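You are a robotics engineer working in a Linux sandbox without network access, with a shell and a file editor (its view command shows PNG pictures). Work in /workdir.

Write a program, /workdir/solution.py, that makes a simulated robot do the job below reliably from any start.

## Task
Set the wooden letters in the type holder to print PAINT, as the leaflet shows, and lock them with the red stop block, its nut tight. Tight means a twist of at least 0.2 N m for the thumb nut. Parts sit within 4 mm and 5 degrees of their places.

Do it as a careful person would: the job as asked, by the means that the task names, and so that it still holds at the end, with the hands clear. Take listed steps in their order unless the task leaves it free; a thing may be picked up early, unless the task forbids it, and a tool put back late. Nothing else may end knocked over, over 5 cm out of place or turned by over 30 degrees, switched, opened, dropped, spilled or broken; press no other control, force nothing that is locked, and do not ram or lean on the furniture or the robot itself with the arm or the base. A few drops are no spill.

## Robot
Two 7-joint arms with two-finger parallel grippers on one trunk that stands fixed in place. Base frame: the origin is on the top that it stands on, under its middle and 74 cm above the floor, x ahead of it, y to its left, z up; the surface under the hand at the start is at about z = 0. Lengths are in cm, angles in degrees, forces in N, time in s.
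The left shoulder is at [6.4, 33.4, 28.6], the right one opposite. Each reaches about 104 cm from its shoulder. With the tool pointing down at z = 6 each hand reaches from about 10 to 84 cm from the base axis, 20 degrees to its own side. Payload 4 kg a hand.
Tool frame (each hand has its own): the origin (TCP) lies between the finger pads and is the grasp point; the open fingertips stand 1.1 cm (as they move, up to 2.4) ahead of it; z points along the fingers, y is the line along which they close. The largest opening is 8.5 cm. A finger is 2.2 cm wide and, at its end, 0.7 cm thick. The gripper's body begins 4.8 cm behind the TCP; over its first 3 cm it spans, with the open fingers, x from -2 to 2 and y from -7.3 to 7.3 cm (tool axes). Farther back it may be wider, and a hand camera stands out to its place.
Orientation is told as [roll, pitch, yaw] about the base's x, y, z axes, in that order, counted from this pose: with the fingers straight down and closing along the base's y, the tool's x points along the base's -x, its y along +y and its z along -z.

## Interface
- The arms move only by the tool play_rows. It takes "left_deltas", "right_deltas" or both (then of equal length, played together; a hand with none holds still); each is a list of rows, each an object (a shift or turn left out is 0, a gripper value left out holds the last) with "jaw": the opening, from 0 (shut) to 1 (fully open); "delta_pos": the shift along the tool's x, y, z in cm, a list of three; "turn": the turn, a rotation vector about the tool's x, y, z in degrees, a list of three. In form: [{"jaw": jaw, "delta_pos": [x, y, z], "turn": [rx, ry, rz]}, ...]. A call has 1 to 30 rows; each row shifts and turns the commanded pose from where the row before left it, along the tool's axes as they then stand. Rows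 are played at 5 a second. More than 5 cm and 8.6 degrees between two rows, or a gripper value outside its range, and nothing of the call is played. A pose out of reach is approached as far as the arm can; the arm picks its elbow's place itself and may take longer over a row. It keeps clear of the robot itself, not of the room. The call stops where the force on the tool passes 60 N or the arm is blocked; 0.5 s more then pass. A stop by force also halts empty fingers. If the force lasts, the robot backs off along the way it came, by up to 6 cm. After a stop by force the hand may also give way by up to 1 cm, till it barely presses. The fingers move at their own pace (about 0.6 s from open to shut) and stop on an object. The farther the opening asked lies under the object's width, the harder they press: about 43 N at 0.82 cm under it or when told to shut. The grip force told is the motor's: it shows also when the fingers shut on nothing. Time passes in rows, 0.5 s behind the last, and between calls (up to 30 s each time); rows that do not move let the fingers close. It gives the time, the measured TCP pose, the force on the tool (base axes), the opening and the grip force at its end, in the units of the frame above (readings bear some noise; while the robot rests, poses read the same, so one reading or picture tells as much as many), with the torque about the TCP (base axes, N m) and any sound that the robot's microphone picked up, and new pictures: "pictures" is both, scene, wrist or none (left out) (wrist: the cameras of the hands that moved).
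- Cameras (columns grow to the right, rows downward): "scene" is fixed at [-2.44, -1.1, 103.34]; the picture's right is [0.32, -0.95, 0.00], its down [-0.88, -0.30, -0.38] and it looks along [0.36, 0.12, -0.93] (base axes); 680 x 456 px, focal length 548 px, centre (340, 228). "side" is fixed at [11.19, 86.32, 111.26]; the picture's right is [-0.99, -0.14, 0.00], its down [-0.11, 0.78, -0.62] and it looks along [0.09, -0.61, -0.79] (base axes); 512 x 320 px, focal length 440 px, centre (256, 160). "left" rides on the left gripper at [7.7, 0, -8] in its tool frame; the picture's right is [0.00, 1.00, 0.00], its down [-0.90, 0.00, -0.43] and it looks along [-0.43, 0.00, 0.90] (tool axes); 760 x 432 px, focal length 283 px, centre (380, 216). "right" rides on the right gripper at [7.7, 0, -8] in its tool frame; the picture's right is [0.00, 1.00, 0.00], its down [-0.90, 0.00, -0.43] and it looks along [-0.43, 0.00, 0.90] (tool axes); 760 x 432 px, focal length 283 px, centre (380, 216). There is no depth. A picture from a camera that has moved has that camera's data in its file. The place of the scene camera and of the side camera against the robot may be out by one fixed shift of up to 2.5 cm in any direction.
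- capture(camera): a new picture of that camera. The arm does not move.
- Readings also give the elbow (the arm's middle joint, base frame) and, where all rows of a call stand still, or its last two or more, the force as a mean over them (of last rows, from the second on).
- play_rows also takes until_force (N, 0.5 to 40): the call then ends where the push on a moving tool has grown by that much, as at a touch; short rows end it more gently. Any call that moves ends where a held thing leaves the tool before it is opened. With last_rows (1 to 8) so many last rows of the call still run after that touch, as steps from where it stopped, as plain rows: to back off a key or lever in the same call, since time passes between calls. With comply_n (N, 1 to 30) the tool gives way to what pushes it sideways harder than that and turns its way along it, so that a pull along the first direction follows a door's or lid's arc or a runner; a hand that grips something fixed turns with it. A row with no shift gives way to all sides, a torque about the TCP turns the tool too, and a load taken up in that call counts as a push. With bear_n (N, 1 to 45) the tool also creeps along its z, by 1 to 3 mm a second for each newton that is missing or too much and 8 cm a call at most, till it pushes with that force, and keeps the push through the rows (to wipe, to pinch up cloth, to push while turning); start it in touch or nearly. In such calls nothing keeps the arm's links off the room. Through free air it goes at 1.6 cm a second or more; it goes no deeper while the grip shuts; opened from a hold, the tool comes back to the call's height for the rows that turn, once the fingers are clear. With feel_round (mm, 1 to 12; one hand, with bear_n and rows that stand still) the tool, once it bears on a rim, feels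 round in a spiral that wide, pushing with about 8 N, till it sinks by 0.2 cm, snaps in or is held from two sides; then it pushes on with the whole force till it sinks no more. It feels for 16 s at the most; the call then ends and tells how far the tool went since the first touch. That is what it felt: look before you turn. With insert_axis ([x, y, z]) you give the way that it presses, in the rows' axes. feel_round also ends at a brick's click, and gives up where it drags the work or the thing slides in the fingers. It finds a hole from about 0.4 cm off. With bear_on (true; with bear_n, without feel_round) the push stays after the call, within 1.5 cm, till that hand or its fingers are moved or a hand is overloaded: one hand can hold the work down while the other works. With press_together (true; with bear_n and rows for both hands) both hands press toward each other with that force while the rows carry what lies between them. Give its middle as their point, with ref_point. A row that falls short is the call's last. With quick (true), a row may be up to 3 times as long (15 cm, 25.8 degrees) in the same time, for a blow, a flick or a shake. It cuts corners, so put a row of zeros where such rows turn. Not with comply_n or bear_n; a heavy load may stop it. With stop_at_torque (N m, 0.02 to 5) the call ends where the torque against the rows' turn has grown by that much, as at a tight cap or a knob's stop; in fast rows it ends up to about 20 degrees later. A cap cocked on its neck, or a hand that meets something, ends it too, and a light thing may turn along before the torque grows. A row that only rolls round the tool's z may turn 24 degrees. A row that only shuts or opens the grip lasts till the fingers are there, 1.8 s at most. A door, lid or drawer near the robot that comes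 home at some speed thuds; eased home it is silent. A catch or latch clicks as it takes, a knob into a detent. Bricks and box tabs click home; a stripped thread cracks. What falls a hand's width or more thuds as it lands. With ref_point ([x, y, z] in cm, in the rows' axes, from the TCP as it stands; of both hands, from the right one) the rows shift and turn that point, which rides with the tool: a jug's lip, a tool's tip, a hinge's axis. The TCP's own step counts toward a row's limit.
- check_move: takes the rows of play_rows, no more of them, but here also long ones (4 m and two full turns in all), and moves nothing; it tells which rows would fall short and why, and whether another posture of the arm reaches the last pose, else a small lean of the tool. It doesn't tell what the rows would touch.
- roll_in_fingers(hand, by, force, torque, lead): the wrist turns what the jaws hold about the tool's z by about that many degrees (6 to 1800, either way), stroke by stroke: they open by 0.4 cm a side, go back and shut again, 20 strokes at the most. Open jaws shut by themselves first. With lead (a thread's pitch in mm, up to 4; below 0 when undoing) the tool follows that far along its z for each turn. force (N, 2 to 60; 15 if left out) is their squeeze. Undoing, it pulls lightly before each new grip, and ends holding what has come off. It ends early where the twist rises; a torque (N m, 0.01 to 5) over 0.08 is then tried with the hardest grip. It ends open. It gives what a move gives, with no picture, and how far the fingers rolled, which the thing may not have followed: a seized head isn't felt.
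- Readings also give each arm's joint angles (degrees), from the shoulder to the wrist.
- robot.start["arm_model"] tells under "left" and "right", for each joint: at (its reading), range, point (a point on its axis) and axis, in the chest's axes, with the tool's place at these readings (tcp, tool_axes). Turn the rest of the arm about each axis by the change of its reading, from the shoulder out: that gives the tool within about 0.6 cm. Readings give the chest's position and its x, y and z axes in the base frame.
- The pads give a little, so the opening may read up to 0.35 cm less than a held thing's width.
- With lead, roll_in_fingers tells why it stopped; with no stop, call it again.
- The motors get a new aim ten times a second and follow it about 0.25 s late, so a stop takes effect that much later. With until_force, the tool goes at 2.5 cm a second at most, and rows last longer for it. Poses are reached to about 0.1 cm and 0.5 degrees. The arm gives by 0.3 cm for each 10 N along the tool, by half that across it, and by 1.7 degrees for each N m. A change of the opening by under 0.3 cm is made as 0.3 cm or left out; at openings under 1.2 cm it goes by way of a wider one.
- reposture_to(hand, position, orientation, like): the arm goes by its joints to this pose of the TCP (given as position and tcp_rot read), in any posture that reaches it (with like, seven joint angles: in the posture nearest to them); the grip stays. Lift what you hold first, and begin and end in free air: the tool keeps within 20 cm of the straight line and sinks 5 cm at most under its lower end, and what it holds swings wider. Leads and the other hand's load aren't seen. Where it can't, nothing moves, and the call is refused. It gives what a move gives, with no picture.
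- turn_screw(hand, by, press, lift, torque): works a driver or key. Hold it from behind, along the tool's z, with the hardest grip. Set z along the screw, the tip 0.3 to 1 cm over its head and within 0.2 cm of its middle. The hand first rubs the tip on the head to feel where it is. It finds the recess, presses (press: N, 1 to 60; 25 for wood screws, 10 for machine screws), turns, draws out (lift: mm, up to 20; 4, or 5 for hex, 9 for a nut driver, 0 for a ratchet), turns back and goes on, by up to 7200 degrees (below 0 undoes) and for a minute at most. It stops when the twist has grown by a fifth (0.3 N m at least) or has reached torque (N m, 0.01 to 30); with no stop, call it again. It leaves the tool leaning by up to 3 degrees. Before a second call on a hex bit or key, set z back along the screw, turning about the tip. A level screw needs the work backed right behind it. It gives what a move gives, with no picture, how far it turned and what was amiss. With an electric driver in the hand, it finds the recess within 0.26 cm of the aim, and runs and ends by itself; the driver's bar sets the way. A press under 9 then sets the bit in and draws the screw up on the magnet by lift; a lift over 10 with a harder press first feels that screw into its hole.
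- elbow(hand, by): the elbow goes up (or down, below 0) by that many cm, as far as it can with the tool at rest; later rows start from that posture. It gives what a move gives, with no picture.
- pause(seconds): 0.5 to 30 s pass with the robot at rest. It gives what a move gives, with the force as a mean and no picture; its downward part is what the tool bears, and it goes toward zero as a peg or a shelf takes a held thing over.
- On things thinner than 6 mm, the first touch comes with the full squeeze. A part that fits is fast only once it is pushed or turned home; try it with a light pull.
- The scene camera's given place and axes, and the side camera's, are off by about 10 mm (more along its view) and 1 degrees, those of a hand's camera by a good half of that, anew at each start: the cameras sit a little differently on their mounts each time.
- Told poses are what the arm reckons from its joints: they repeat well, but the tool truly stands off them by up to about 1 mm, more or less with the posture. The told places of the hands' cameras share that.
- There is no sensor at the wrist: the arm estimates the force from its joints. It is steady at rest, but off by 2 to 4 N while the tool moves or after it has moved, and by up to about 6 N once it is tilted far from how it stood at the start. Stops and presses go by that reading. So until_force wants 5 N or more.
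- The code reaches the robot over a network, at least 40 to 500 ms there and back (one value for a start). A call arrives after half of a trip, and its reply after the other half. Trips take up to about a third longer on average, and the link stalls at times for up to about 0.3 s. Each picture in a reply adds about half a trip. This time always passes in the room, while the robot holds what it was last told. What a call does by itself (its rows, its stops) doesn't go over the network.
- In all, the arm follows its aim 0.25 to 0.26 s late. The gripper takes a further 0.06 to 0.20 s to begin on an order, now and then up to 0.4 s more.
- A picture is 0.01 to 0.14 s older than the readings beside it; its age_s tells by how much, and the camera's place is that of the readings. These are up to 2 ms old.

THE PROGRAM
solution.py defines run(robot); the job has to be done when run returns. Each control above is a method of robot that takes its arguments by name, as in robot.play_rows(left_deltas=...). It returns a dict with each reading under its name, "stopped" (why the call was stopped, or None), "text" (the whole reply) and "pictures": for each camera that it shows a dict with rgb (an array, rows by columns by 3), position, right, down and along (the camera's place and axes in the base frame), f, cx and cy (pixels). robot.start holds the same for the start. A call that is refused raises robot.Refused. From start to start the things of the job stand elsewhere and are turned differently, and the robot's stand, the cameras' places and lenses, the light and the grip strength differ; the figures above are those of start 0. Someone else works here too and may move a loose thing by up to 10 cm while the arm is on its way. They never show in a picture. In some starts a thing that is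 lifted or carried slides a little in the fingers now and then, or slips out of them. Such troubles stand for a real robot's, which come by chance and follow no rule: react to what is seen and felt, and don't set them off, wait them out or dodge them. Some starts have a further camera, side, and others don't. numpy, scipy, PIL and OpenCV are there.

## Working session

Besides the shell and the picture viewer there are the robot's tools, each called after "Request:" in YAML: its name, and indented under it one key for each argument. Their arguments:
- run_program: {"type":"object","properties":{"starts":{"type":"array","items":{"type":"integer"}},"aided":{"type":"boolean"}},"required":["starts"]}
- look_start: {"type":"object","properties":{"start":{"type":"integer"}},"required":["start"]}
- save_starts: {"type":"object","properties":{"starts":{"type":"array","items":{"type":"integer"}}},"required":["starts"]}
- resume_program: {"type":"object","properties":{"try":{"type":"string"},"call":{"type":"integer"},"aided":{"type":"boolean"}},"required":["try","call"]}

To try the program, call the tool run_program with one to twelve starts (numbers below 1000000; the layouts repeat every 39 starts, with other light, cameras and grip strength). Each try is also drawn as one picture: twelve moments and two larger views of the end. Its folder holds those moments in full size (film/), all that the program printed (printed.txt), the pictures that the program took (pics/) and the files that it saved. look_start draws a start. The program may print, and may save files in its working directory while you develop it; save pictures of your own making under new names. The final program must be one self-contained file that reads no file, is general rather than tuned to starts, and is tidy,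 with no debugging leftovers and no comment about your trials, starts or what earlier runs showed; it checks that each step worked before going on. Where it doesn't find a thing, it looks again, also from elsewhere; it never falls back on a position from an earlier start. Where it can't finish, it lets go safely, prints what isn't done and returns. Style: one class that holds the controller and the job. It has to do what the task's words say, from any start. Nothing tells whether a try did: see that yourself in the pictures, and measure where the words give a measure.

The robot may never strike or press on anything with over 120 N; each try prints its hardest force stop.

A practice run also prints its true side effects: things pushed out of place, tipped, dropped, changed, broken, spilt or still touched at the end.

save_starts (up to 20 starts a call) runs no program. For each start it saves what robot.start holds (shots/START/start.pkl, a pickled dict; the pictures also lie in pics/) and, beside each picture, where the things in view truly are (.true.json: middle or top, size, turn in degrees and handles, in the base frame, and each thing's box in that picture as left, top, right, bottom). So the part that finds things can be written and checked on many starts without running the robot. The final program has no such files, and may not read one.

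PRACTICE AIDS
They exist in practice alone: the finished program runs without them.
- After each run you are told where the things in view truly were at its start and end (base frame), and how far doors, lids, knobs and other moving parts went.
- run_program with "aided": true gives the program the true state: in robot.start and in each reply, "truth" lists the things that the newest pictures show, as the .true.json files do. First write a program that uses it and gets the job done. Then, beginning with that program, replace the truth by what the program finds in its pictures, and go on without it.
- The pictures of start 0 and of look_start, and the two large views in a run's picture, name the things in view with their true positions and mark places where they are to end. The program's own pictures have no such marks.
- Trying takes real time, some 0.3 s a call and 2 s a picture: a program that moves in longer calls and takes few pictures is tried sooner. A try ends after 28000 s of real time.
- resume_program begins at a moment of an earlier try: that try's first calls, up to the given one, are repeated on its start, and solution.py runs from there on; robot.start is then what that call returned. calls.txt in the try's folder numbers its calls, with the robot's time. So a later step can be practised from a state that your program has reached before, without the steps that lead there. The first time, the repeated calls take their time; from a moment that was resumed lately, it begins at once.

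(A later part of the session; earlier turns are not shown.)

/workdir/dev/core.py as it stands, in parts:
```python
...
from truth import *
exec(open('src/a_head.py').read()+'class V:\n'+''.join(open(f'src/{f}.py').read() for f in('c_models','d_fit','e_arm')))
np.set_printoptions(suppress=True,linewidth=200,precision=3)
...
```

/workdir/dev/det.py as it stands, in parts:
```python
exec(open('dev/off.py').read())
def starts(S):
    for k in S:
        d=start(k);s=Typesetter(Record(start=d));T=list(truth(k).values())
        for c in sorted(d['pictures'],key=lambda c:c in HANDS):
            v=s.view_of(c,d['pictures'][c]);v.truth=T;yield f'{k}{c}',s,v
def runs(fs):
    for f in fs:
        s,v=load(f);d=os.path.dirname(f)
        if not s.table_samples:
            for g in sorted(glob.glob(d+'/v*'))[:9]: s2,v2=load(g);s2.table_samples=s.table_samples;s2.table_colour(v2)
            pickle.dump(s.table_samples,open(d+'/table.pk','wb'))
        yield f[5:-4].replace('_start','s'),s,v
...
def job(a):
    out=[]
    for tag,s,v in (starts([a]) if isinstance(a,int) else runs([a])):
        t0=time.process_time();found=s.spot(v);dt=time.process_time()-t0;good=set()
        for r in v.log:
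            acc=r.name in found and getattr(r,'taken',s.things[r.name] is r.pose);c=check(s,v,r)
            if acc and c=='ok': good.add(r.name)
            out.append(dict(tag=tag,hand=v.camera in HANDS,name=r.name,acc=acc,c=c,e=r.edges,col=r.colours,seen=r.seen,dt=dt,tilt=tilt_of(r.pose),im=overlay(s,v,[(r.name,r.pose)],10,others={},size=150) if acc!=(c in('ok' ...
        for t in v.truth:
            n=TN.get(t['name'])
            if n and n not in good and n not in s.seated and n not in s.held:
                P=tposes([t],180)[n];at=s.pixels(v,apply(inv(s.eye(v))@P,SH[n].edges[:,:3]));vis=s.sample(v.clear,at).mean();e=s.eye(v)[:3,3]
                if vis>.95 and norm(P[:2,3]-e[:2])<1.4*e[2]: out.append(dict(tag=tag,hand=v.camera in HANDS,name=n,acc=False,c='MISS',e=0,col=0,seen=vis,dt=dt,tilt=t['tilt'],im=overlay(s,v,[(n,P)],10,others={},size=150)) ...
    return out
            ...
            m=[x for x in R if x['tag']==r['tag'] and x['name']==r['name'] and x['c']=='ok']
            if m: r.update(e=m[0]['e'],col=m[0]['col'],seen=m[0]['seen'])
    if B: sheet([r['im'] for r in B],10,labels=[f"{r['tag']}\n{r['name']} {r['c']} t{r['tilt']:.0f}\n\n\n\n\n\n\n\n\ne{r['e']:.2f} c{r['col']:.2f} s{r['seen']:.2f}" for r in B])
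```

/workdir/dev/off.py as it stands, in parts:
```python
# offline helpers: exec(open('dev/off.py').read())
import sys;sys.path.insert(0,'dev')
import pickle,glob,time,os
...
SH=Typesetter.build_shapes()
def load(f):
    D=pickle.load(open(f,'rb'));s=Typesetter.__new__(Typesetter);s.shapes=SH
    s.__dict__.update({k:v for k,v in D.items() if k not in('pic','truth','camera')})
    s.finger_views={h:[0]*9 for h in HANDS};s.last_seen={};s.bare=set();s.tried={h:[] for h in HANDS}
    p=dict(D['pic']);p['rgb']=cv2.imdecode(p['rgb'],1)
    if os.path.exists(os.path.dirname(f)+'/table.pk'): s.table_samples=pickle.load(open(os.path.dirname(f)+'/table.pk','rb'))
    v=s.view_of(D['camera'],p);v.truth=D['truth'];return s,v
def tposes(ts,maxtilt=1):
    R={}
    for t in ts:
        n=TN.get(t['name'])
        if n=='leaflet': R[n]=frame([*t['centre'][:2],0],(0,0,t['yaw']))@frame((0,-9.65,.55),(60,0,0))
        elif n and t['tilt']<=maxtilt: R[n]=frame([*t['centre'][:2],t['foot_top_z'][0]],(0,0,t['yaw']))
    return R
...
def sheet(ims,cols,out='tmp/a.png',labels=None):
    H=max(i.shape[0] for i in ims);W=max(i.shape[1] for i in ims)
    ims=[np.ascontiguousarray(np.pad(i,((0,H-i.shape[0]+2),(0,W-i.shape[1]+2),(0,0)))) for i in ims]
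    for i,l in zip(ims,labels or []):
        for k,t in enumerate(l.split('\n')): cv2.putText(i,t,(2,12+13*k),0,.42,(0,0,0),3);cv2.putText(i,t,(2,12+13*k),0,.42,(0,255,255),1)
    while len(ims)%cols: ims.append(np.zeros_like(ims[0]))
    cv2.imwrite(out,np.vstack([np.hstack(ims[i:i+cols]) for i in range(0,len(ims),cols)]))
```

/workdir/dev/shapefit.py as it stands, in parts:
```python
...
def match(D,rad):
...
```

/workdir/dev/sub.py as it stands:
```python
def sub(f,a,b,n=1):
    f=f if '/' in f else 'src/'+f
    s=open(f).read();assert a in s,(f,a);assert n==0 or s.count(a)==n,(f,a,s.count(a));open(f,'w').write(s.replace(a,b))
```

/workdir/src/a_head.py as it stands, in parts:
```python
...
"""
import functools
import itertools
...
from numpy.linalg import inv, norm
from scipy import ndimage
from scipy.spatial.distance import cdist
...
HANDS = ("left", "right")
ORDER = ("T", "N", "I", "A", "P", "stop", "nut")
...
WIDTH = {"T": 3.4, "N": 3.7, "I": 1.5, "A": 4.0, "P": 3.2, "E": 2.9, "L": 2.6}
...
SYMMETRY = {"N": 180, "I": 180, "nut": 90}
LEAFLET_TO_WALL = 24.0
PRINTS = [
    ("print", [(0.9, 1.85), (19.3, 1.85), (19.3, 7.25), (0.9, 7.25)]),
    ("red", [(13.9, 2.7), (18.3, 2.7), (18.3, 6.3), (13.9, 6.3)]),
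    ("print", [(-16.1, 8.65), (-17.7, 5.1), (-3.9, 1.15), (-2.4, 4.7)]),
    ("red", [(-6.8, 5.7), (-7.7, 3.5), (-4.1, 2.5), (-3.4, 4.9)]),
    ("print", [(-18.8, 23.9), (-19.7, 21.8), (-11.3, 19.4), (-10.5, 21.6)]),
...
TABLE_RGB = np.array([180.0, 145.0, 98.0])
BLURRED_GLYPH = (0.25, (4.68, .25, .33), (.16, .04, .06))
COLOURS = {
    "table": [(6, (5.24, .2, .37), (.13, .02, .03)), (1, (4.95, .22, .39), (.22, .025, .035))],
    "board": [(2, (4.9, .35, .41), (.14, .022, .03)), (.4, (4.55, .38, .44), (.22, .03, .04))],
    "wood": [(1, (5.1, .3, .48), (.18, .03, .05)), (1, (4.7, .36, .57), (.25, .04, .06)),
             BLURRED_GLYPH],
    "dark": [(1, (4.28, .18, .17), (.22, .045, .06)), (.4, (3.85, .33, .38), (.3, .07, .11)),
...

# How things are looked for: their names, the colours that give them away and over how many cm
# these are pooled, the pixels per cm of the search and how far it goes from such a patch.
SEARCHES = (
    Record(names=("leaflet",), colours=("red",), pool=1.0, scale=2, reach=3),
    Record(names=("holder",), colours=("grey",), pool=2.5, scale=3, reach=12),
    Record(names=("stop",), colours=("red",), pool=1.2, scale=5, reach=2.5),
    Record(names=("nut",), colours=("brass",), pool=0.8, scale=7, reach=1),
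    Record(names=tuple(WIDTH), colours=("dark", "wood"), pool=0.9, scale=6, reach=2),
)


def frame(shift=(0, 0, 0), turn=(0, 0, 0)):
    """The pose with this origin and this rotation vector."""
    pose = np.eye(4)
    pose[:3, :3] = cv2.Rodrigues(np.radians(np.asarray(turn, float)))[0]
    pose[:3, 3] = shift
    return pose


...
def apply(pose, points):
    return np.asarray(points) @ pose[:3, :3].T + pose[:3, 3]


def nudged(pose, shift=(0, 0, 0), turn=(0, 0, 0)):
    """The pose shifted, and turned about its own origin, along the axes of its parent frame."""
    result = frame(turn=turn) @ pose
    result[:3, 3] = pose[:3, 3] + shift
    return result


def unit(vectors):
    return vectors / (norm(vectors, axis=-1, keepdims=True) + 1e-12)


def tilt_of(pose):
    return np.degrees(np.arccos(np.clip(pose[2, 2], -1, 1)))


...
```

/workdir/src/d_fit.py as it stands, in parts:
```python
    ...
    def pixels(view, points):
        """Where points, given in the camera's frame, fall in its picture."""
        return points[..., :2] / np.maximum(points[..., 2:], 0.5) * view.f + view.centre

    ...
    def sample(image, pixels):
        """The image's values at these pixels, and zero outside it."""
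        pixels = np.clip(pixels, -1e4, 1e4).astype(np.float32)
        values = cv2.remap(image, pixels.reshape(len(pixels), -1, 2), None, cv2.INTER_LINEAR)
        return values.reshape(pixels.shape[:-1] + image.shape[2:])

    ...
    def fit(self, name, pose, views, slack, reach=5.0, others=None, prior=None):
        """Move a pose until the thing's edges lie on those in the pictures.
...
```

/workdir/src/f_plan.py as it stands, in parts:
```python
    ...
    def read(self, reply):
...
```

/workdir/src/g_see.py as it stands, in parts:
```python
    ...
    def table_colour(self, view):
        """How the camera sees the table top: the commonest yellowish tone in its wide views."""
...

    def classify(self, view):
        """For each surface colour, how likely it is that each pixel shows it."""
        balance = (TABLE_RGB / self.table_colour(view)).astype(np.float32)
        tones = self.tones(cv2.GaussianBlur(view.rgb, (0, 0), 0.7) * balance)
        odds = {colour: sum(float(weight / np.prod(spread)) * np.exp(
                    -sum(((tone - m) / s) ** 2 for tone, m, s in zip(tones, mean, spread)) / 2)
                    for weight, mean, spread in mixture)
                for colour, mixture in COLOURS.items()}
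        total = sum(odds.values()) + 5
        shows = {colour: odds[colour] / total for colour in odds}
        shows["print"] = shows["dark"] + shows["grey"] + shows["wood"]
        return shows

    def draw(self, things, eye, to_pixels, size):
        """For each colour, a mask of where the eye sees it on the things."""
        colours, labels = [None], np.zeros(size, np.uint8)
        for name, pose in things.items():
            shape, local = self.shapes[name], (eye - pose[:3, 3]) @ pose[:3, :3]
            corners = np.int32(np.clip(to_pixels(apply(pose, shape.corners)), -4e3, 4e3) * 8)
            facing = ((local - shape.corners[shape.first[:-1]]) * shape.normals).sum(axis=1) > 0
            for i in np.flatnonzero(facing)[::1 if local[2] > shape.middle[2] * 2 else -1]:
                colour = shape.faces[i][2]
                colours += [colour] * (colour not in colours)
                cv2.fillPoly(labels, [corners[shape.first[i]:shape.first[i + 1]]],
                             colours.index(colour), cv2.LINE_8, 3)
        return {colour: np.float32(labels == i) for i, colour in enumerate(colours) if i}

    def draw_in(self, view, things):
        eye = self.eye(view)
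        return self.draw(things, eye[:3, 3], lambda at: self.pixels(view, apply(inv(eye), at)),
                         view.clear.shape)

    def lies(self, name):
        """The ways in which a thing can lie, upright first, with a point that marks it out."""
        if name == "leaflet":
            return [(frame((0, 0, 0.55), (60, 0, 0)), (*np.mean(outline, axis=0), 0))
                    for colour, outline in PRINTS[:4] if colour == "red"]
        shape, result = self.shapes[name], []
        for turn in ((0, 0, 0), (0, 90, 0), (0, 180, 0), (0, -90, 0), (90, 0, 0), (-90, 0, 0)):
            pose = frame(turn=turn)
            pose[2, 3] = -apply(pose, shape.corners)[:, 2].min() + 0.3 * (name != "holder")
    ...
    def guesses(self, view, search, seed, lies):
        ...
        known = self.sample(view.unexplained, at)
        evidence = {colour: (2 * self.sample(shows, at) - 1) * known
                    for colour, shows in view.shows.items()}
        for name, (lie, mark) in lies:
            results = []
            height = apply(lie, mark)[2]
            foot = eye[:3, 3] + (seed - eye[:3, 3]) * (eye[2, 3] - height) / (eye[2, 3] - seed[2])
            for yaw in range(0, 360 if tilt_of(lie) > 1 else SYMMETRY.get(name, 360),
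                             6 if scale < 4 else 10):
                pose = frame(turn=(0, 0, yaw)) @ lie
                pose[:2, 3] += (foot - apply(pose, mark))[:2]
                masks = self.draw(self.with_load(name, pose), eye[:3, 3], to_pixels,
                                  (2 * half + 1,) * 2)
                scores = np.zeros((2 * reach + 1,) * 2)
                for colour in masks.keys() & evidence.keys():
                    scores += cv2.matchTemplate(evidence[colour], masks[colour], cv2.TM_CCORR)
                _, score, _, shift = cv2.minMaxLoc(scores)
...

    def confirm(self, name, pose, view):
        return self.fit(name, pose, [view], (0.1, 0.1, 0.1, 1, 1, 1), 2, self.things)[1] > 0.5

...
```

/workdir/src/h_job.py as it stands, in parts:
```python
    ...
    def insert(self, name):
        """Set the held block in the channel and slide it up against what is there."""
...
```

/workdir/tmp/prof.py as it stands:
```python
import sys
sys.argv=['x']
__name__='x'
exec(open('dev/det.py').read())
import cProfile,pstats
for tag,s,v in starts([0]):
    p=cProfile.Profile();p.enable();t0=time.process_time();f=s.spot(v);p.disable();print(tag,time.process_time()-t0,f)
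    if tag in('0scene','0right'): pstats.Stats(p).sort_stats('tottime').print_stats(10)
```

```bash
cd /workdir; python - <<'E'
exec(open('dev/sub.py').read())
s=open('src/g_see.py').read()
a=s.index('    def classify(self, view):');b=s.index('    def confirm(self')
new='''    def classify(self, view):
        """For each surface colour, how likely it is that each pixel shows it."""
        balance = (TABLE_RGB / self.table_colour(view)).astype(np.float32)
        tones = self.tones(cv2.GaussianBlur(view.rgb, (0, 0), 0.7) * balance)
        odds = {colour: sum(float(weight / np.prod(spread)) * np.exp(
                    -sum(((tone - m) / s) ** 2 for tone, m, s in zip(tones, mean, spread)) / 2)
                    for weight, mean, spread in mixture)
                for colour, mixture in COLOURS.items()}
        total = sum(odds.values()) + 5
        shows = {colour: odds[colour] / total for colour in odds}
        shows["print"] = shows["dark"] + shows["grey"] + shows["wood"]
        shows["hole"] = np.clip(2 * (ndimage.grey_closing(tones[0], 25) - tones[0]), 0, 1)
        return shows

    def draw(self, things, eye, to_pixels, size):
        """A picture of the things as the eye sees them, with their colours' places in PALETTE."""
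        labels = np.zeros(size, np.uint8)
        for name, pose in things.items():
            shape, local = self.shapes[name], (eye - pose[:3, 3]) @ pose[:3, :3]
            corners = np.int32(np.clip(to_pixels(apply(pose, shape.corners)), -4e3, 4e3) * 8)
            facing = ((local - shape.corners[shape.first[:-1]]) * shape.normals).sum(axis=1) > 0
            for i in np.flatnonzero(facing)[::1 if local[2] > shape.middle[2] * 2 else -1]:
                cv2.fillPoly(labels, [corners[shape.first[i]:shape.first[i + 1]]],
                             PALETTE.index(shape.faces[i][2]), cv2.LINE_8, 3)
        return labels

    def draw_in(self, view, things):
        eye = self.eye(view)
        return self.draw(things, eye[:3, 3], lambda at: self.pixels(view, apply(inv(eye), at)),
                         view.clear.shape)

    def with_load(self, name, pose):
        seated = self.seated.items() if name == "holder" else ()
        return {name: pose, **{part: pose @ place for part, place in seated}}

    def lies(self, name, toppled):
        """The ways in which a thing can lie, each with a point of it that catches the eye."""
        if name == "leaflet":
            return [(frame((0, 0, 0.55), (60, 0, 0)), (*np.mean(outline, axis=0), 0))
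                    for colour, outline in PRINTS[:4] if colour == "red"]
        shape = self.shapes[name]
        poses = [frame(turn=turn) for turn in TOPPLED.get(name, TOPPLED["letter"])]
        poses = poses if toppled else [frame()]
        for pose in poses:
            pose[2, 3] = -apply(pose, shape.corners)[:, 2].min() + 0.3 * (name != "holder")
        return [(pose, shape.middle) for pose in poses]

    def ground(self, view, colours, height, spacing):
        """Points of a level grid, and how far the picture shows these colours there."""
        eye = self.eye(view)
        points = np.dstack(np.meshgrid(np.arange(-10, 105, spacing), np.arange(-80, 95, spacing),
                                       height))
        at = self.pixels(view, apply(inv(eye), points))
        shows = self.sample(sum(view.shows[colour] for colour in colours) * view.unexplained, at)
        return points, shows * (norm(points[..., :2] - eye[:2, 3], axis=2) < 1.6 * eye[2, 3])

    def seeds(self, view, search):
        """Points over the table where the colours of the search gather, the strongest first."""
        points, shows = self.ground(view, search.colours, 1.5, 0.25)
        pooled = cv2.GaussianBlur(shows, (0, 0), 4 * search.pool)
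        peaks = (pooled > 0.28) & (pooled == ndimage.maximum_filter(pooled, int(14 * search.pool)))
        return points[peaks][np.argsort(-pooled[peaks])][:4 + 2 * len(search.names)]

    def guesses(self, view, search, seed, lies):
        """Match the things, lying in these ways and turned every way, to the colours at a seed."""
        eye, scale = self.eye(view), search.scale
        reach = int(search.reach * scale)
        half = int(scale * (0.6 * self.shapes[search.names[0]].size.max() + 2))
        size = (fft.next_fast_len(2 * (half + reach) + 1, True),) * 2

        def to_pixels(points):
            rays = points - eye[:3, 3]
            level = eye[:2, 3] + rays[:, :2] * (seed[2] - eye[2, 3]) / np.minimum(rays[:, 2:], -1)
            return (level - seed[:2]) * scale + half

        steps = (np.arange(size[0]) - half - reach) / scale
        at = self.pixels(view, apply(inv(eye), seed + np.dstack(np.meshgrid(steps, steps, 0))))
        known = self.sample(view.unexplained, at)
        evidence = fft.rfft2([(2 * self.sample(view.shows[c], at) - 1) * known for c in PALETTE])
        for name, (lie, mark) in lies:
            height = apply(lie, mark)[2]
            foot = eye[:3, 3] + (seed - eye[:3, 3]) * (eye[2, 3] - height) / (eye[2, 3] - seed[2])
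            yaws = range(0, 360 if tilt_of(lie) > 1 else SYMMETRY.get(name, 360), search.turn)
            poses = [frame(foot, (0, 0, yaw)) @ nudged(lie, -apply(lie, mark)) for yaw in yaws]
            labels = np.array([self.draw(self.with_load(name, pose), eye[:3, 3], to_pixels,
                                         (2 * half + 1,) * 2) for pose in poses])
            spectra = sum(evidence[i] * fft.rfft2(np.float32(labels == i), size).conj()
                          for i in range(1, len(PALETTE)) if (labels == i).any())
            scores = fft.irfft2(spectra, size)[:, :2 * reach + 1, :2 * reach + 1] / scale ** 2
            best, row, column = np.unravel_index(scores.argmax(), scores.shape)
            shift = np.array([column - reach, row - reach, 0]) / scale
            yield Record(name=name, pose=nudged(poses[best], shift), score=scores.max())

    def judge(self, name, pose, view):
        """Refine a guess, and tell how well the edges, the colours and the pattern bear it out."""
        eye = self.eye(view)
        resolution = view.f / norm(pose[:3, 3] - eye[:3, 3])
        slack = (2, 2, 0.1, 0.3, 0.3, 4) if name in ("holder", "leaflet") else (1, 1, 0.4, 5, 5, 6)
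        if view.camera not in HANDS:
            slack = np.maximum(slack, (0, 0, 2, 1, 1, 0))
        reach = np.clip(resolution * self.shapes[name].size.max() / 14, 3, 12)
        others = self.with_load("holder", self.things["holder"]) if "holder" in self.things else {}
        pose, edges = self.fit(name, pose, [view], slack, reach,
                               {**others, **self.with_load(name, pose)})

        labels = self.draw_in(view, self.with_load(name, pose))
        inside = (cv2.erode(labels, np.ones((3, 3))) > 0) & (view.unexplained > 0.5)
        labels, shade = labels[inside], np.log(view.rgb[inside, 0] + 8)
        colours = pattern = 0.0
        if len(labels) > 20:
            colours = np.choose(labels, [view.shows[colour][inside] for colour in PALETTE]).mean()
            light = labels < PALETTE.index("dark")
            pattern = unit(light - light.mean()) @ unit(shade - shade.mean())
        outline = self.pixels(view, apply(inv(eye) @ pose, self.shapes[name].edges[:, :3]))
        return Record(name=name, pose=pose, edges=edges, colours=colours, pattern=pattern,
                      seen=self.sample(view.unexplained, outline).mean(), resolution=resolution,
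                      score=(edges + colours + pattern - 1.2) * len(labels) ** 0.5)

    def sightings(self, view, search, names, toppled):
        """What is likely to be at each seed of the search, the surest first."""
        lies = [(name, lie) for name in names for lie in self.lies(name, toppled)]
        results = []
        for seed in self.seeds(view, search) if names else ():
            guesses = sorted(self.guesses(view, search, seed, lies), key=lambda g: -g.score)
            for guess in guesses[:4]:
                if guess.score > max(1, 0.6 * guesses[0].score):
                    results += [self.judge(guess.name, guess.pose @ frame(turn=(0, 0, yaw)), view)
                                for yaw in (0, 180)[:1 + (guess.name in ("holder", "stop"))]]
        return sorted(results, key=lambda result: -result.score)

    def spot(self, view):
        """Note the poses of the things that the picture shows, and give their names."""
        view.shows, view.unexplained = self.classify(view), view.clear.copy()

        def explain(things):
            """Take the things' pixels off the search; tells what share of them was still free."""
            inside = self.draw_in(view, things) > 0
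            free = view.unexplained[inside].sum() / (view.clear[inside].sum() + 1)
            view.unexplained[inside] *= free < 0.7
            return free

        explain({name: self.tool[self.hand] @ pose for name, pose in self.held.items()})
        found = {}
        view.log = []  #DEV
        for toppled, search in [(False, search) for search in SEARCHES] + [(True, search) for search in SEARCHES[2:] if view.camera in HANDS]:
            names = [name for name in search.names if name not in {**self.seated, **self.held}
                     and not (toppled and (name in found or name not in ORDER))]
            for sighting in self.sightings(view, search, names, toppled):
                name = sighting.name
                sighting.toppled = toppled; sighting.taken = False; view.log.append(sighting)  #DEV
                if (sighting.edges > 0.55 and sighting.colours > 0.4 and name not in found
                        and (toppled or sighting.pattern > search.pattern)
                        and sighting.seen > search.seen
                        and explain(self.with_load(name, sighting.pose)) >= 0.7):
                    found[name] = sighting
                    sighting.taken = True  #DEV
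                    self.things.update(self.with_load(name, sighting.pose))
        return list(found)

'''
open('src/g_see.py','w').write(s[:a]+new+s[b:])
s=open('src/a_head.py').read()
a=s.index('SEARCHES = (');b=s.index('def frame(')
s=s[:a]+'''SEARCHES = (
    Record(names=("leaflet",), colours=("red",), pool=1.0, scale=2, reach=3, turn=6, seen=0.3, pattern=0.5),
    Record(names=("holder",), colours=("grey",), pool=2.5, scale=2, reach=12, turn=6, seen=0.4, pattern=-1),
    Record(names=("stop",), colours=("red",), pool=1.2, scale=4, reach=2.5, turn=10, seen=0.75, pattern=0.1),
    Record(names=("nut",), colours=("brass",), pool=0.8, scale=6, reach=1, turn=20, seen=0.75, pattern=0.1),
    Record(names=tuple(WIDTH), colours=("dark", "wood"), pool=0.9, scale=5, reach=2, turn=10, seen=0.75, pattern=0.5),
)


'''+s[b:]
s=s.replace('''# How things are looked for''','''PALETTE = ("table", "wood", "red", "brass", "white", "dark", "grey", "hole", "print")  # light first

# How things are looked for''')
s=s.replace('LEAFLET_TO_WALL =','''TOPPLED = {"letter": ((0, 90, 0), (0, -90, 0), (90, 0, 0), (-90, 0, 0), (0, 180, 0)),
           "stop": ((0, 90, 0), (0, -90, 0), (90, 0, 0)),
           "nut": ((0, 40, 0), (0, 90, 0), (0, 180, 0))}
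LEAFLET_TO_WALL =''')
s=s.replace('from scipy import ndimage','from scipy import fft, ndimage')
open('src/a_head.py','w').write(s)
sub('dev/det.py',"acc=r.name in found and getattr(r,'taken',s.things[r.name] is r.pose)","acc=r.taken")
sub('dev/det.py',"e=r.edges,col=r.colours,","e=r.edges,col=r.colours,p=r.pattern,res=r.resolution,score=r.score,top=r.toppled,")
sub('dev/det.py',"if acc!=(c in('ok','unk')) else None","if acc and c not in('ok','unk') else None")
sub('dev/det.py',"c='MISS',e=0,","c='MISS',p=0,res=v.f/norm(P[:3,3]-e),e=0,")
sub('dev/det.py',"r.update(e=m[0]['e'],","r.update(p=m[0]['p'],e=m[0]['e'],")
sub('dev/det.py',"""\\n\\ne{r['e']:.2f} c{r['col']:.2f} s{r['seen']:.2f}""","""\\ne{r['e']:.2f} c{r['col']:.2f} p{r['p']:.2f}\\ns{r['seen']:.2f} r{r['res']:.1f}""")
sub('dev/off.py',"import sys;sys.path.insert(0,'dev')","import sys,os;sys.path.insert(0,'dev');os.environ['OPENBLAS_NUM_THREADS']=os.environ['OMP_NUM_THREADS']='1'")
E
timeout 300 python tmp/prof.py 2>&1 | grep -v '^$' | cut -c1-130
```

```text
0scene 1.96636896 ['leaflet', 'holder', 'stop', 'nut', 'A', 'P', 'T', 'L', 'E']
         409629 function calls (409604 primitive calls) in 1.967 seconds
   Ordered by: internal time
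   List reduced from 306 to 10 due to restriction <10>
   ncalls  tottime  percall  cumtime  percall filename:lineno(function)
      306    0.244    0.001    0.244    0.001 {built-in method scipy.fft._pocketfft.pypocketfft.r2c}
     9126    0.118    0.000    0.118    0.000 {method 'reduce' of 'numpy.ufunc' objects}
      137    0.114    0.001    0.114    0.001 {built-in method scipy.fft._pocketfft.pypocketfft.c2r}
     4443    0.113    0.000    0.313    0.000 <string>:732(draw)
      535    0.084    0.000    0.084    0.000 {remap}
      126    0.077    0.001    0.306    0.002 <string>:305(match_edges)
     9976    0.075    0.000    0.077    0.000 <string>:119(apply)
      417    0.062    0.000    0.381    0.001 <string>:804(<genexpr>)
     9167    0.061    0.000    0.061    0.000 {Rodrigues}
      455    0.060    0.000    0.060    0.000 <string>:278(pixels)
0side 1.3551759120000004 ['leaflet', 'holder', 'T']
0right 2.927093534000001 ['leaflet', 'holder', 'stop', 'nut', 'A', 'E', 'I']
         663621 function calls (663604 primitive calls) in 2.928 seconds
   Ordered by: internal time
   List reduced from 293 to 10 due to restriction <10>
   ncalls  tottime  percall  cumtime  percall filename:lineno(function)
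      375    0.363    0.001    0.363    0.001 {built-in method scipy.fft._pocketfft.pypocketfft.r2c}
     6062    0.182    0.000    0.503    0.000 <string>:732(draw)
      169    0.172    0.001    0.172    0.001 {built-in method scipy.fft._pocketfft.pypocketfft.c2r}
    16398    0.155    0.000    0.155    0.000 {method 'reduce' of 'numpy.ufunc' objects}
       44    0.143    0.003    0.902    0.020 <string>:811(judge)
      308    0.113    0.000    0.492    0.002 <string>:305(match_edges)
    14813    0.110    0.000    0.114    0.000 <string>:119(apply)
      519    0.095    0.000    0.584    0.001 <string>:804(<genexpr>)
    12614    0.094    0.000    0.094    0.000 {Rodrigues}
      916    0.090    0.000    0.090    0.000 {remap}
0left 3.0310215730000003 ['leaflet', 'holder', 'L', 'A', 'T', 'E', 'I']
```

```bash
cd /workdir; time timeout 560 python dev/det.py 'range(39)'
```

```text
hand {('ok', 1): 383, ('ok', 0): 136, ('FALSE', 0): 1142, ('YAW', 0): 99, ('FALSE', 1): 6, ('LIE', 0): 31, ('MISS', 0): 22, ('YAW', 1): 2, ('unk', 0): 1}
fixed {('ok', 1): 424, ('ok', 0): 173, ('YAW', 0): 202, ('FALSE', 0): 884, ('MISS', 0): 302, ('YAW', 1): 4, ('FALSE', 1): 29, ('unk', 1): 1, ('unk', 0): 6, ('LIE', 1): 1, ('LIE', 0): 1}
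dt 2.0031369796718614
real	2m53.920s
user	5m30.325s
sys	0m6.054s
```

View /workdir/tmp/a.png

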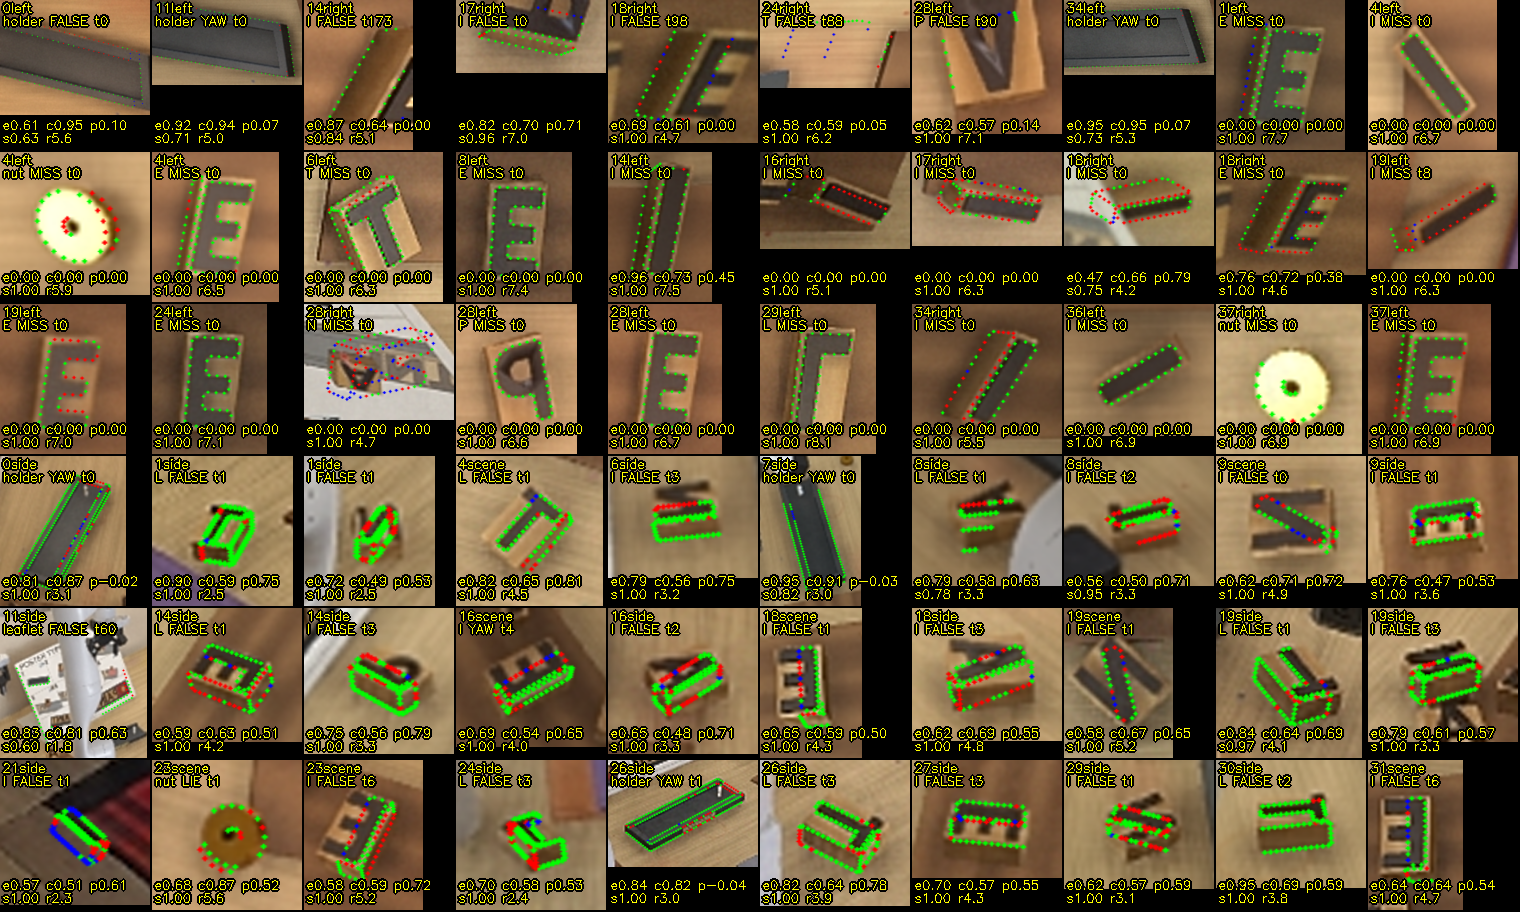

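```bash
cd /workdir; cat > dev/maps.py <<'E'
import sys
A=sys.argv[1:];__name__='x'
exec(open('dev/det.py').read())
COL=dict(table=(200,220,230),board=(60,90,140),wood=(0,200,0),dark=(255,0,0),grey=(128,128,128),red=(0,0,255),brass=(0,255,255),white=(255,255,255))
ims=[];L=[]
for a in A:
    tag,n=a.split(':')
    if tag[0].isdigit(): s,v=next((s,v) for t,s,v in starts([int(''.join(c for c in tag if c.isdigit()))]) if t==tag)
    else: _,s,v=next(runs(glob.glob(tag)))
    sh=s.classify(v);P=tposes(v.truth,180)[n];at=s.pixels(v,apply(inv(s.eye(v))@P,SH[n].corners));c=at.mean(0).astype(int);r=int(np.ptp(at,axis=0).max()*.7)
    cut=lambda im:cv2.resize(np.clip(im[max(0,c[1]-r):c[1]+r,max(0,c[0]-r):c[0]+r],0,255).astype(np.uint8),(130,130),interpolation=0)
    m=sum(sh[k][...,None]*np.array(x) for k,x in COL.items())
    ims.append(np.vstack([cut(v.rgb[...,::-1]),cut(m),cut(np.dstack([sh['hole']*255]*3))]));L.append(a[-14:])
    lab=s.draw_in(v,{n:P});k=PALETTE.index('brass' if n=='nut' else 'red' if n=='stop' else 'dark');M=cv2.erode(np.uint8(lab==k),np.ones((3,3)))>0
    print(a,s.table_colour(v).round(),np.median(v.rgb[M],0),np.median(np.array(s.tones(v.rgb[M]*TABLE_RGB/s.table_colour(v))),1).round(2))
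sheet(ims,12,labels=L)
E
python dev/maps.py 1left:E 4left:I 4left:nut 6left:T 8left:E 16right:I 19left:I 19left:E 28left:P 34right:I 36left:I 37right:nut
```

```text
1left:E [150. 132.  93.] [72. 68. 63.] [4.55 0.13 0.12]
4left:I [221. 179. 126.] [91. 75. 65.] [4.41 0.17 0.15]
4left:nut [221. 179. 126.] [255. 255. 207.] [5.37 0.01 0.24]
6left:T [195. 166. 120.] [101.  92.  84.] [4.62 0.14 0.14]
8left:E [161. 136.  98.] [76. 68. 63.] [4.53 0.15 0.13]
16right:I [165. 142. 102.] [42. 34. 28.] [3.99 0.27 0.26]
19left:I [189. 149. 102.] [62. 45. 35.] [4.2  0.28 0.3 ]
19left:E [189. 149. 102.] [99. 81. 69.] [4.63 0.17 0.16]
28left:P [204. 159. 113.] [93. 73. 59.] [4.5  0.21 0.18]
34right:I [173. 147. 105.] [63. 53. 46.] [4.3  0.18 0.17]
36left:I [176. 145. 103.] [61. 50. 43.] [4.26 0.19 0.16]
37right:nut [189. 161. 116.] [255. 255. 195.] [5.53 0.06 0.31]
```

View /workdir/tmp/a.png

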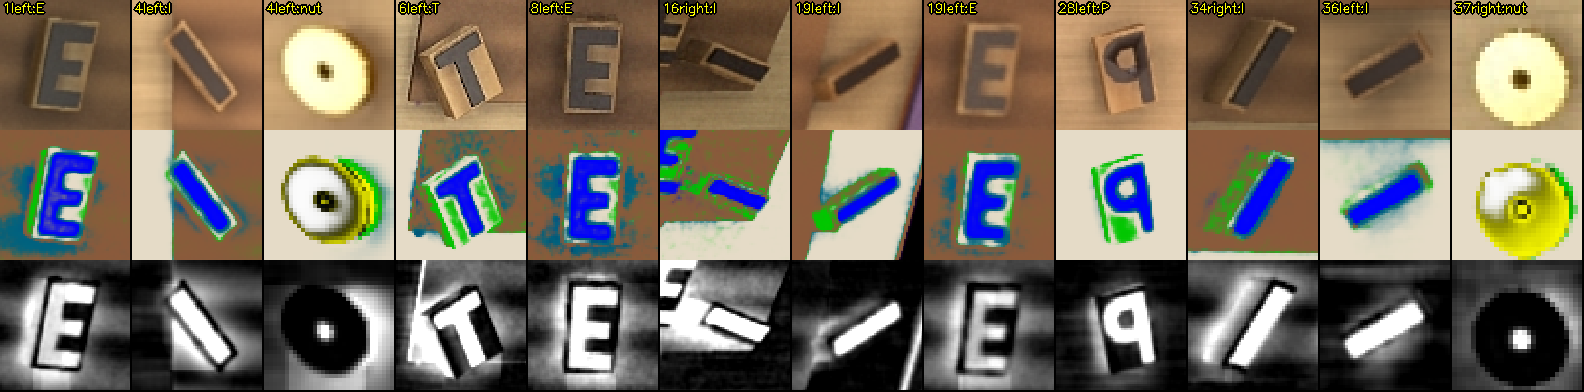

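```bash
cd /workdir; python - <<'E'
exec(open('dev/sub.py').read())
sub('g_see.py','''        shows["print"] = shows["dark"] + shows["grey"] + shows["wood"]
''','''        shows["print"] = shows["dark"] + shows["grey"] + shows["block"]
        shows["wood"] = shows["block"] + 0.55 * shows["table"] + 0.35 * shows["board"]
        shows["brass"][view.rgb[..., 1] > 242] = 1      # glare
''')
sub('a_head.py','''    "wood": [(1, (5.1, .3, .48), (.18, .03, .05)), (1, (4.7, .36, .57), (.25, .04, .06)),
             BLURRED_GLYPH],''','''    "block": [(1, (5.1, .3, .48), (.18, .03, .05)), (1, (4.7, .36, .57), (.25, .04, .06)),
              BLURRED_GLYPH],''')
s=open('src/a_head.py').read()
a=s.index('# How things are looked for');b=s.index('def frame(')
s=s[:a]+'''# How things are looked for: their names, the turns by which they may lie, the colour that gives
# them away and over how many cm it is pooled, the pixels per cm of the search, how far it goes
# from such a patch, and how well the pattern of light and dark must match.
Search = collections.namedtuple("Search", "names turns colour pool scale reach pattern")
UPRIGHT = ((0, 0, 0),)
ON_EDGE = ((0, 90, 0), (0, -90, 0), (90, 0, 0))
SEARCHES = (
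    Search(("leaflet",), UPRIGHT, "red", 1.0, 2, 3, 0.5),
    Search(("holder",), UPRIGHT, "grey", 2.5, 2, 12, 0.1),
    Search(("stop",), UPRIGHT, "red", 1.2, 4, 2.5, 0.1),
    Search(tuple(WIDTH), UPRIGHT, "dark", 0.9, 5, 2, 0.4),
    Search(("nut",), UPRIGHT, "brass", 0.8, 6, 1, 0.1),
    Search(("stop",), ON_EDGE, "red", 1.2, 4, 2.5, -1),
    Search(("nut",), ((0, 40, 0), (0, 90, 0), (0, 180, 0)), "brass", 0.8, 6, 1, -1),
    Search(tuple(WIDTH), (*ON_EDGE, (-90, 0, 0), (0, 180, 0)), "block", 0.9, 5, 2, -1),
)


'''+s[b:]
a=s.index('TOPPLED =');b=s.index('LEAFLET_TO_WALL =')
s=s[:a]+s[b:]
s=s.replace('import functools','import collections\nimport functools')
open('src/a_head.py','w').write(s)
sub('g_see.py','def lies(self, name, toppled):','def lies(self, name, turns):')
sub('g_see.py','''        shape = self.shapes[name]
        poses = [frame(turn=turn) for turn in TOPPLED.get(name, TOPPLED["letter"])]
        poses = poses if toppled else [frame()]
''','''        shape, poses = self.shapes[name], [frame(turn=turn) for turn in turns]
''')
sub('g_see.py','def ground(self, view, colours,','def ground(self, view, colour,')
sub('g_see.py','shows these colours there','shows this colour there')
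sub('g_see.py','sum(view.shows[colour] for colour in colours)','view.shows[colour]')
sub('g_see.py','search.colours','search.colour')
sub('g_see.py','pooled > 0.28','pooled > 0.2')
sub('g_see.py','where the colours of the search gather','where the colour of the search gathers')
sub('g_see.py','search.turn)','6 if scale < 4 else 10)')
s=open('src/g_see.py').read()
a=s.index('    def sightings(');b=s.index('    def confirm(')
s=s[:a]+'''    def sightings(self, view, search, names):
        """What is likely to be at each seed of the search, the surest first."""
        lies = [(name, lie) for name in names for lie in self.lies(name, search.turns)]
        results = []
        for seed in self.seeds(view, search) if names else ():
            guesses = sorted(self.guesses(view, search, seed, lies), key=lambda g: -g.score)
            for guess in guesses[:4]:
                if guess.score > max(0.5, 0.6 * guesses[0].score):
                    results += [self.judge(guess.name, guess.pose @ frame(turn=(0, 0, yaw)), view)
                                for yaw in (0, 180)[:1 + (guess.name in ("holder", "stop"))]]
        return sorted(results, key=lambda result: -result.score)

    def explain(self, view, things):
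        """Take the things' pixels off the search, unless other things already account for them."""
        inside = self.draw_in(view, things) > 0
        free = view.unexplained[inside].sum() > 0.7 * view.clear[inside].sum()
        view.unexplained[inside] *= not free
        return free

    def spot(self, view, wanted=None):
        """Note the poses of the things in the picture; only the wanted one may have toppled."""
        view.shows, view.unexplained = self.classify(view), view.clear.copy()
        self.explain(view, {name: self.tool[self.hand] @ pose for name, pose in self.held.items()})
        settled = {*self.seated, *self.held}
        view.log = []  #DEV
        for search in SEARCHES:
            names = [name for name in search.names
                     if name not in settled and (search.turns == UPRIGHT or name == wanted)]
            for sighting in self.sightings(view, search, names):
                name, things = sighting.name, self.with_load(sighting.name, sighting.pose)
                sighting.toppled = search.turns != UPRIGHT; sighting.taken = False; view.log.append(sighting)  #DEV
                if (name not in settled and sighting.edges > 0.55 and sighting.colours > 0.4
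                        and sighting.pattern > search.pattern
                        and sighting.seen > (0.3 if name == "leaflet" else 0.7)
                        and self.explain(view, things)):
                    settled.add(name)
                    sighting.taken = True  #DEV
                    self.things.update(things)

'''+s[b:]
open('src/g_see.py','w').write(s)
sub('dev/det.py',"found=s.spot(v)","found=s.spot(v,os.environ.get('W','I') if v.camera in HANDS else None)")
E
cat > dev/stat.py <<'E'
import pickle,numpy as np
np.set_printoptions(precision=2,suppress=True)
R=pickle.load(open('tmp/det.pkl','rb'))
for h in (1,0):
  for g,f in dict(leaflet=lambda r:r['name']=='leaflet',holder=lambda r:r['name']=='holder',stop=lambda r:r['name']=='stop',nut=lambda r:r['name']=='nut',letter=lambda r:len(r['name'])==1 and r['name']!='I',I=lambda r:r['name']=='I').items():
    for top in (0,1):
      for lab,ff in dict(good=lambda r:r['acc'] and r['c']=='ok',bad=lambda r:r['acc'] and r['c'] not in('ok','unk')).items():
        X=[r for r in R if r['hand']==h and r['c']!='MISS' and r['top']==top and f(r) and ff(r)]
        if X: print('hand' if h else 'fix',g,'top'*top,lab,len(X),*[f"{k}{np.percentile([r[k] for r in X],(0,5,50) if lab=='good' else (50,100))}" for k in('e','col','p')],'miss',sum(r['c']=='MISS' and r['hand']==h and f(r) for r in R))
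E
time timeout 560 python dev/det.py 'range(39)'; python dev/stat.py
```

```text
hand {('ok', 1): 388, ('ok', 0): 127, ('FALSE', 0): 1975, ('YAW', 0): 102, ('FALSE', 1): 37, ('MISS', 0): 8, ('unk', 1): 1, ('unk', 0): 1}
fixed {('ok', 1): 506, ('ok', 0): 169, ('YAW', 0): 218, ('FALSE', 0): 1831, ('MISS', 0): 217, ('FALSE', 1): 61, ('YAW', 1): 1, ('unk', 1): 1, ('unk', 0): 7, ('LIE', 1): 1, ('LIE', 0): 1}
dt 1.5311633462252299
hand leaflet  good 67 e[0.84 0.88 0.97] col[0.7  0.78 0.83] p[0.51 0.53 0.6 ] miss 0
hand holder  good 38 e[0.7  0.81 0.97] col[0.88 0.94 0.96] p[0.12 0.14 0.22] miss 0
hand stop  good 31 e[0.89 0.93 0.99] col[0.83 0.88 0.95] p[0.32 0.41 0.71] miss 0
hand nut  good 30 e[0.81 0.84 0.94] col[0.72 0.76 0.88] p[0.2  0.3  0.63] miss 0
hand letter  good 193 e[0.6  0.81 0.94] col[0.67 0.71 0.78] p[0.51 0.57 0.78] miss 3
hand letter  bad 4 e[0.61 0.74] col[0.56 0.67] p[0.75 0.81] miss 3
hand I  good 29 e[0.63 0.67 0.88] col[0.64 0.67 0.76] p[0.45 0.51 0.76] miss 5
hand I  bad 32 e[0.64 0.9 ] col[0.6  0.68] p[0.89 0.98] miss 5
hand I top bad 1 e[1. 1.] col[0.91 0.91] p[0. 0.] miss 5
fix leaflet  good 66 e[0.9  0.91 0.97] col[0.78 0.81 0.85] p[0.5  0.52 0.59] miss 1
fix leaflet  bad 1 e[0.83 0.83] col[0.81 0.81] p[0.63 0.63] miss 1
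fix holder  good 63 e[0.81 0.83 0.91] col[0.8  0.86 0.91] p[0.11 0.14 0.28] miss 4
fix stop  good 60 e[0.8  0.93 1.  ] col[0.74 0.87 0.96] p[0.11 0.15 0.53] miss 4
fix nut  good 56 e[0.58 0.75 0.94] col[0.78 0.82 0.9 ] p[0.1  0.25 0.49] miss 14
fix nut  bad 1 e[0.67 0.67] col[0.88 0.88] p[0.57 0.57] miss 14
fix letter  good 243 e[0.62 0.72 0.88] col[0.5  0.57 0.68] p[0.4  0.53 0.74] miss 149
fix letter  bad 22 e[0.62 0.81] col[0.54 0.7 ] p[0.58 0.79] miss 149
fix I  good 18 e[0.67 0.71 0.87] col[0.52 0.61 0.67] p[0.47 0.52 0.77] miss 45
fix I  bad 39 e[0.67 0.91] col[0.6  0.72] p[0.87 0.95] miss 45
real	2m13.485s
user	4m12.394s
sys	0m4.310s
```

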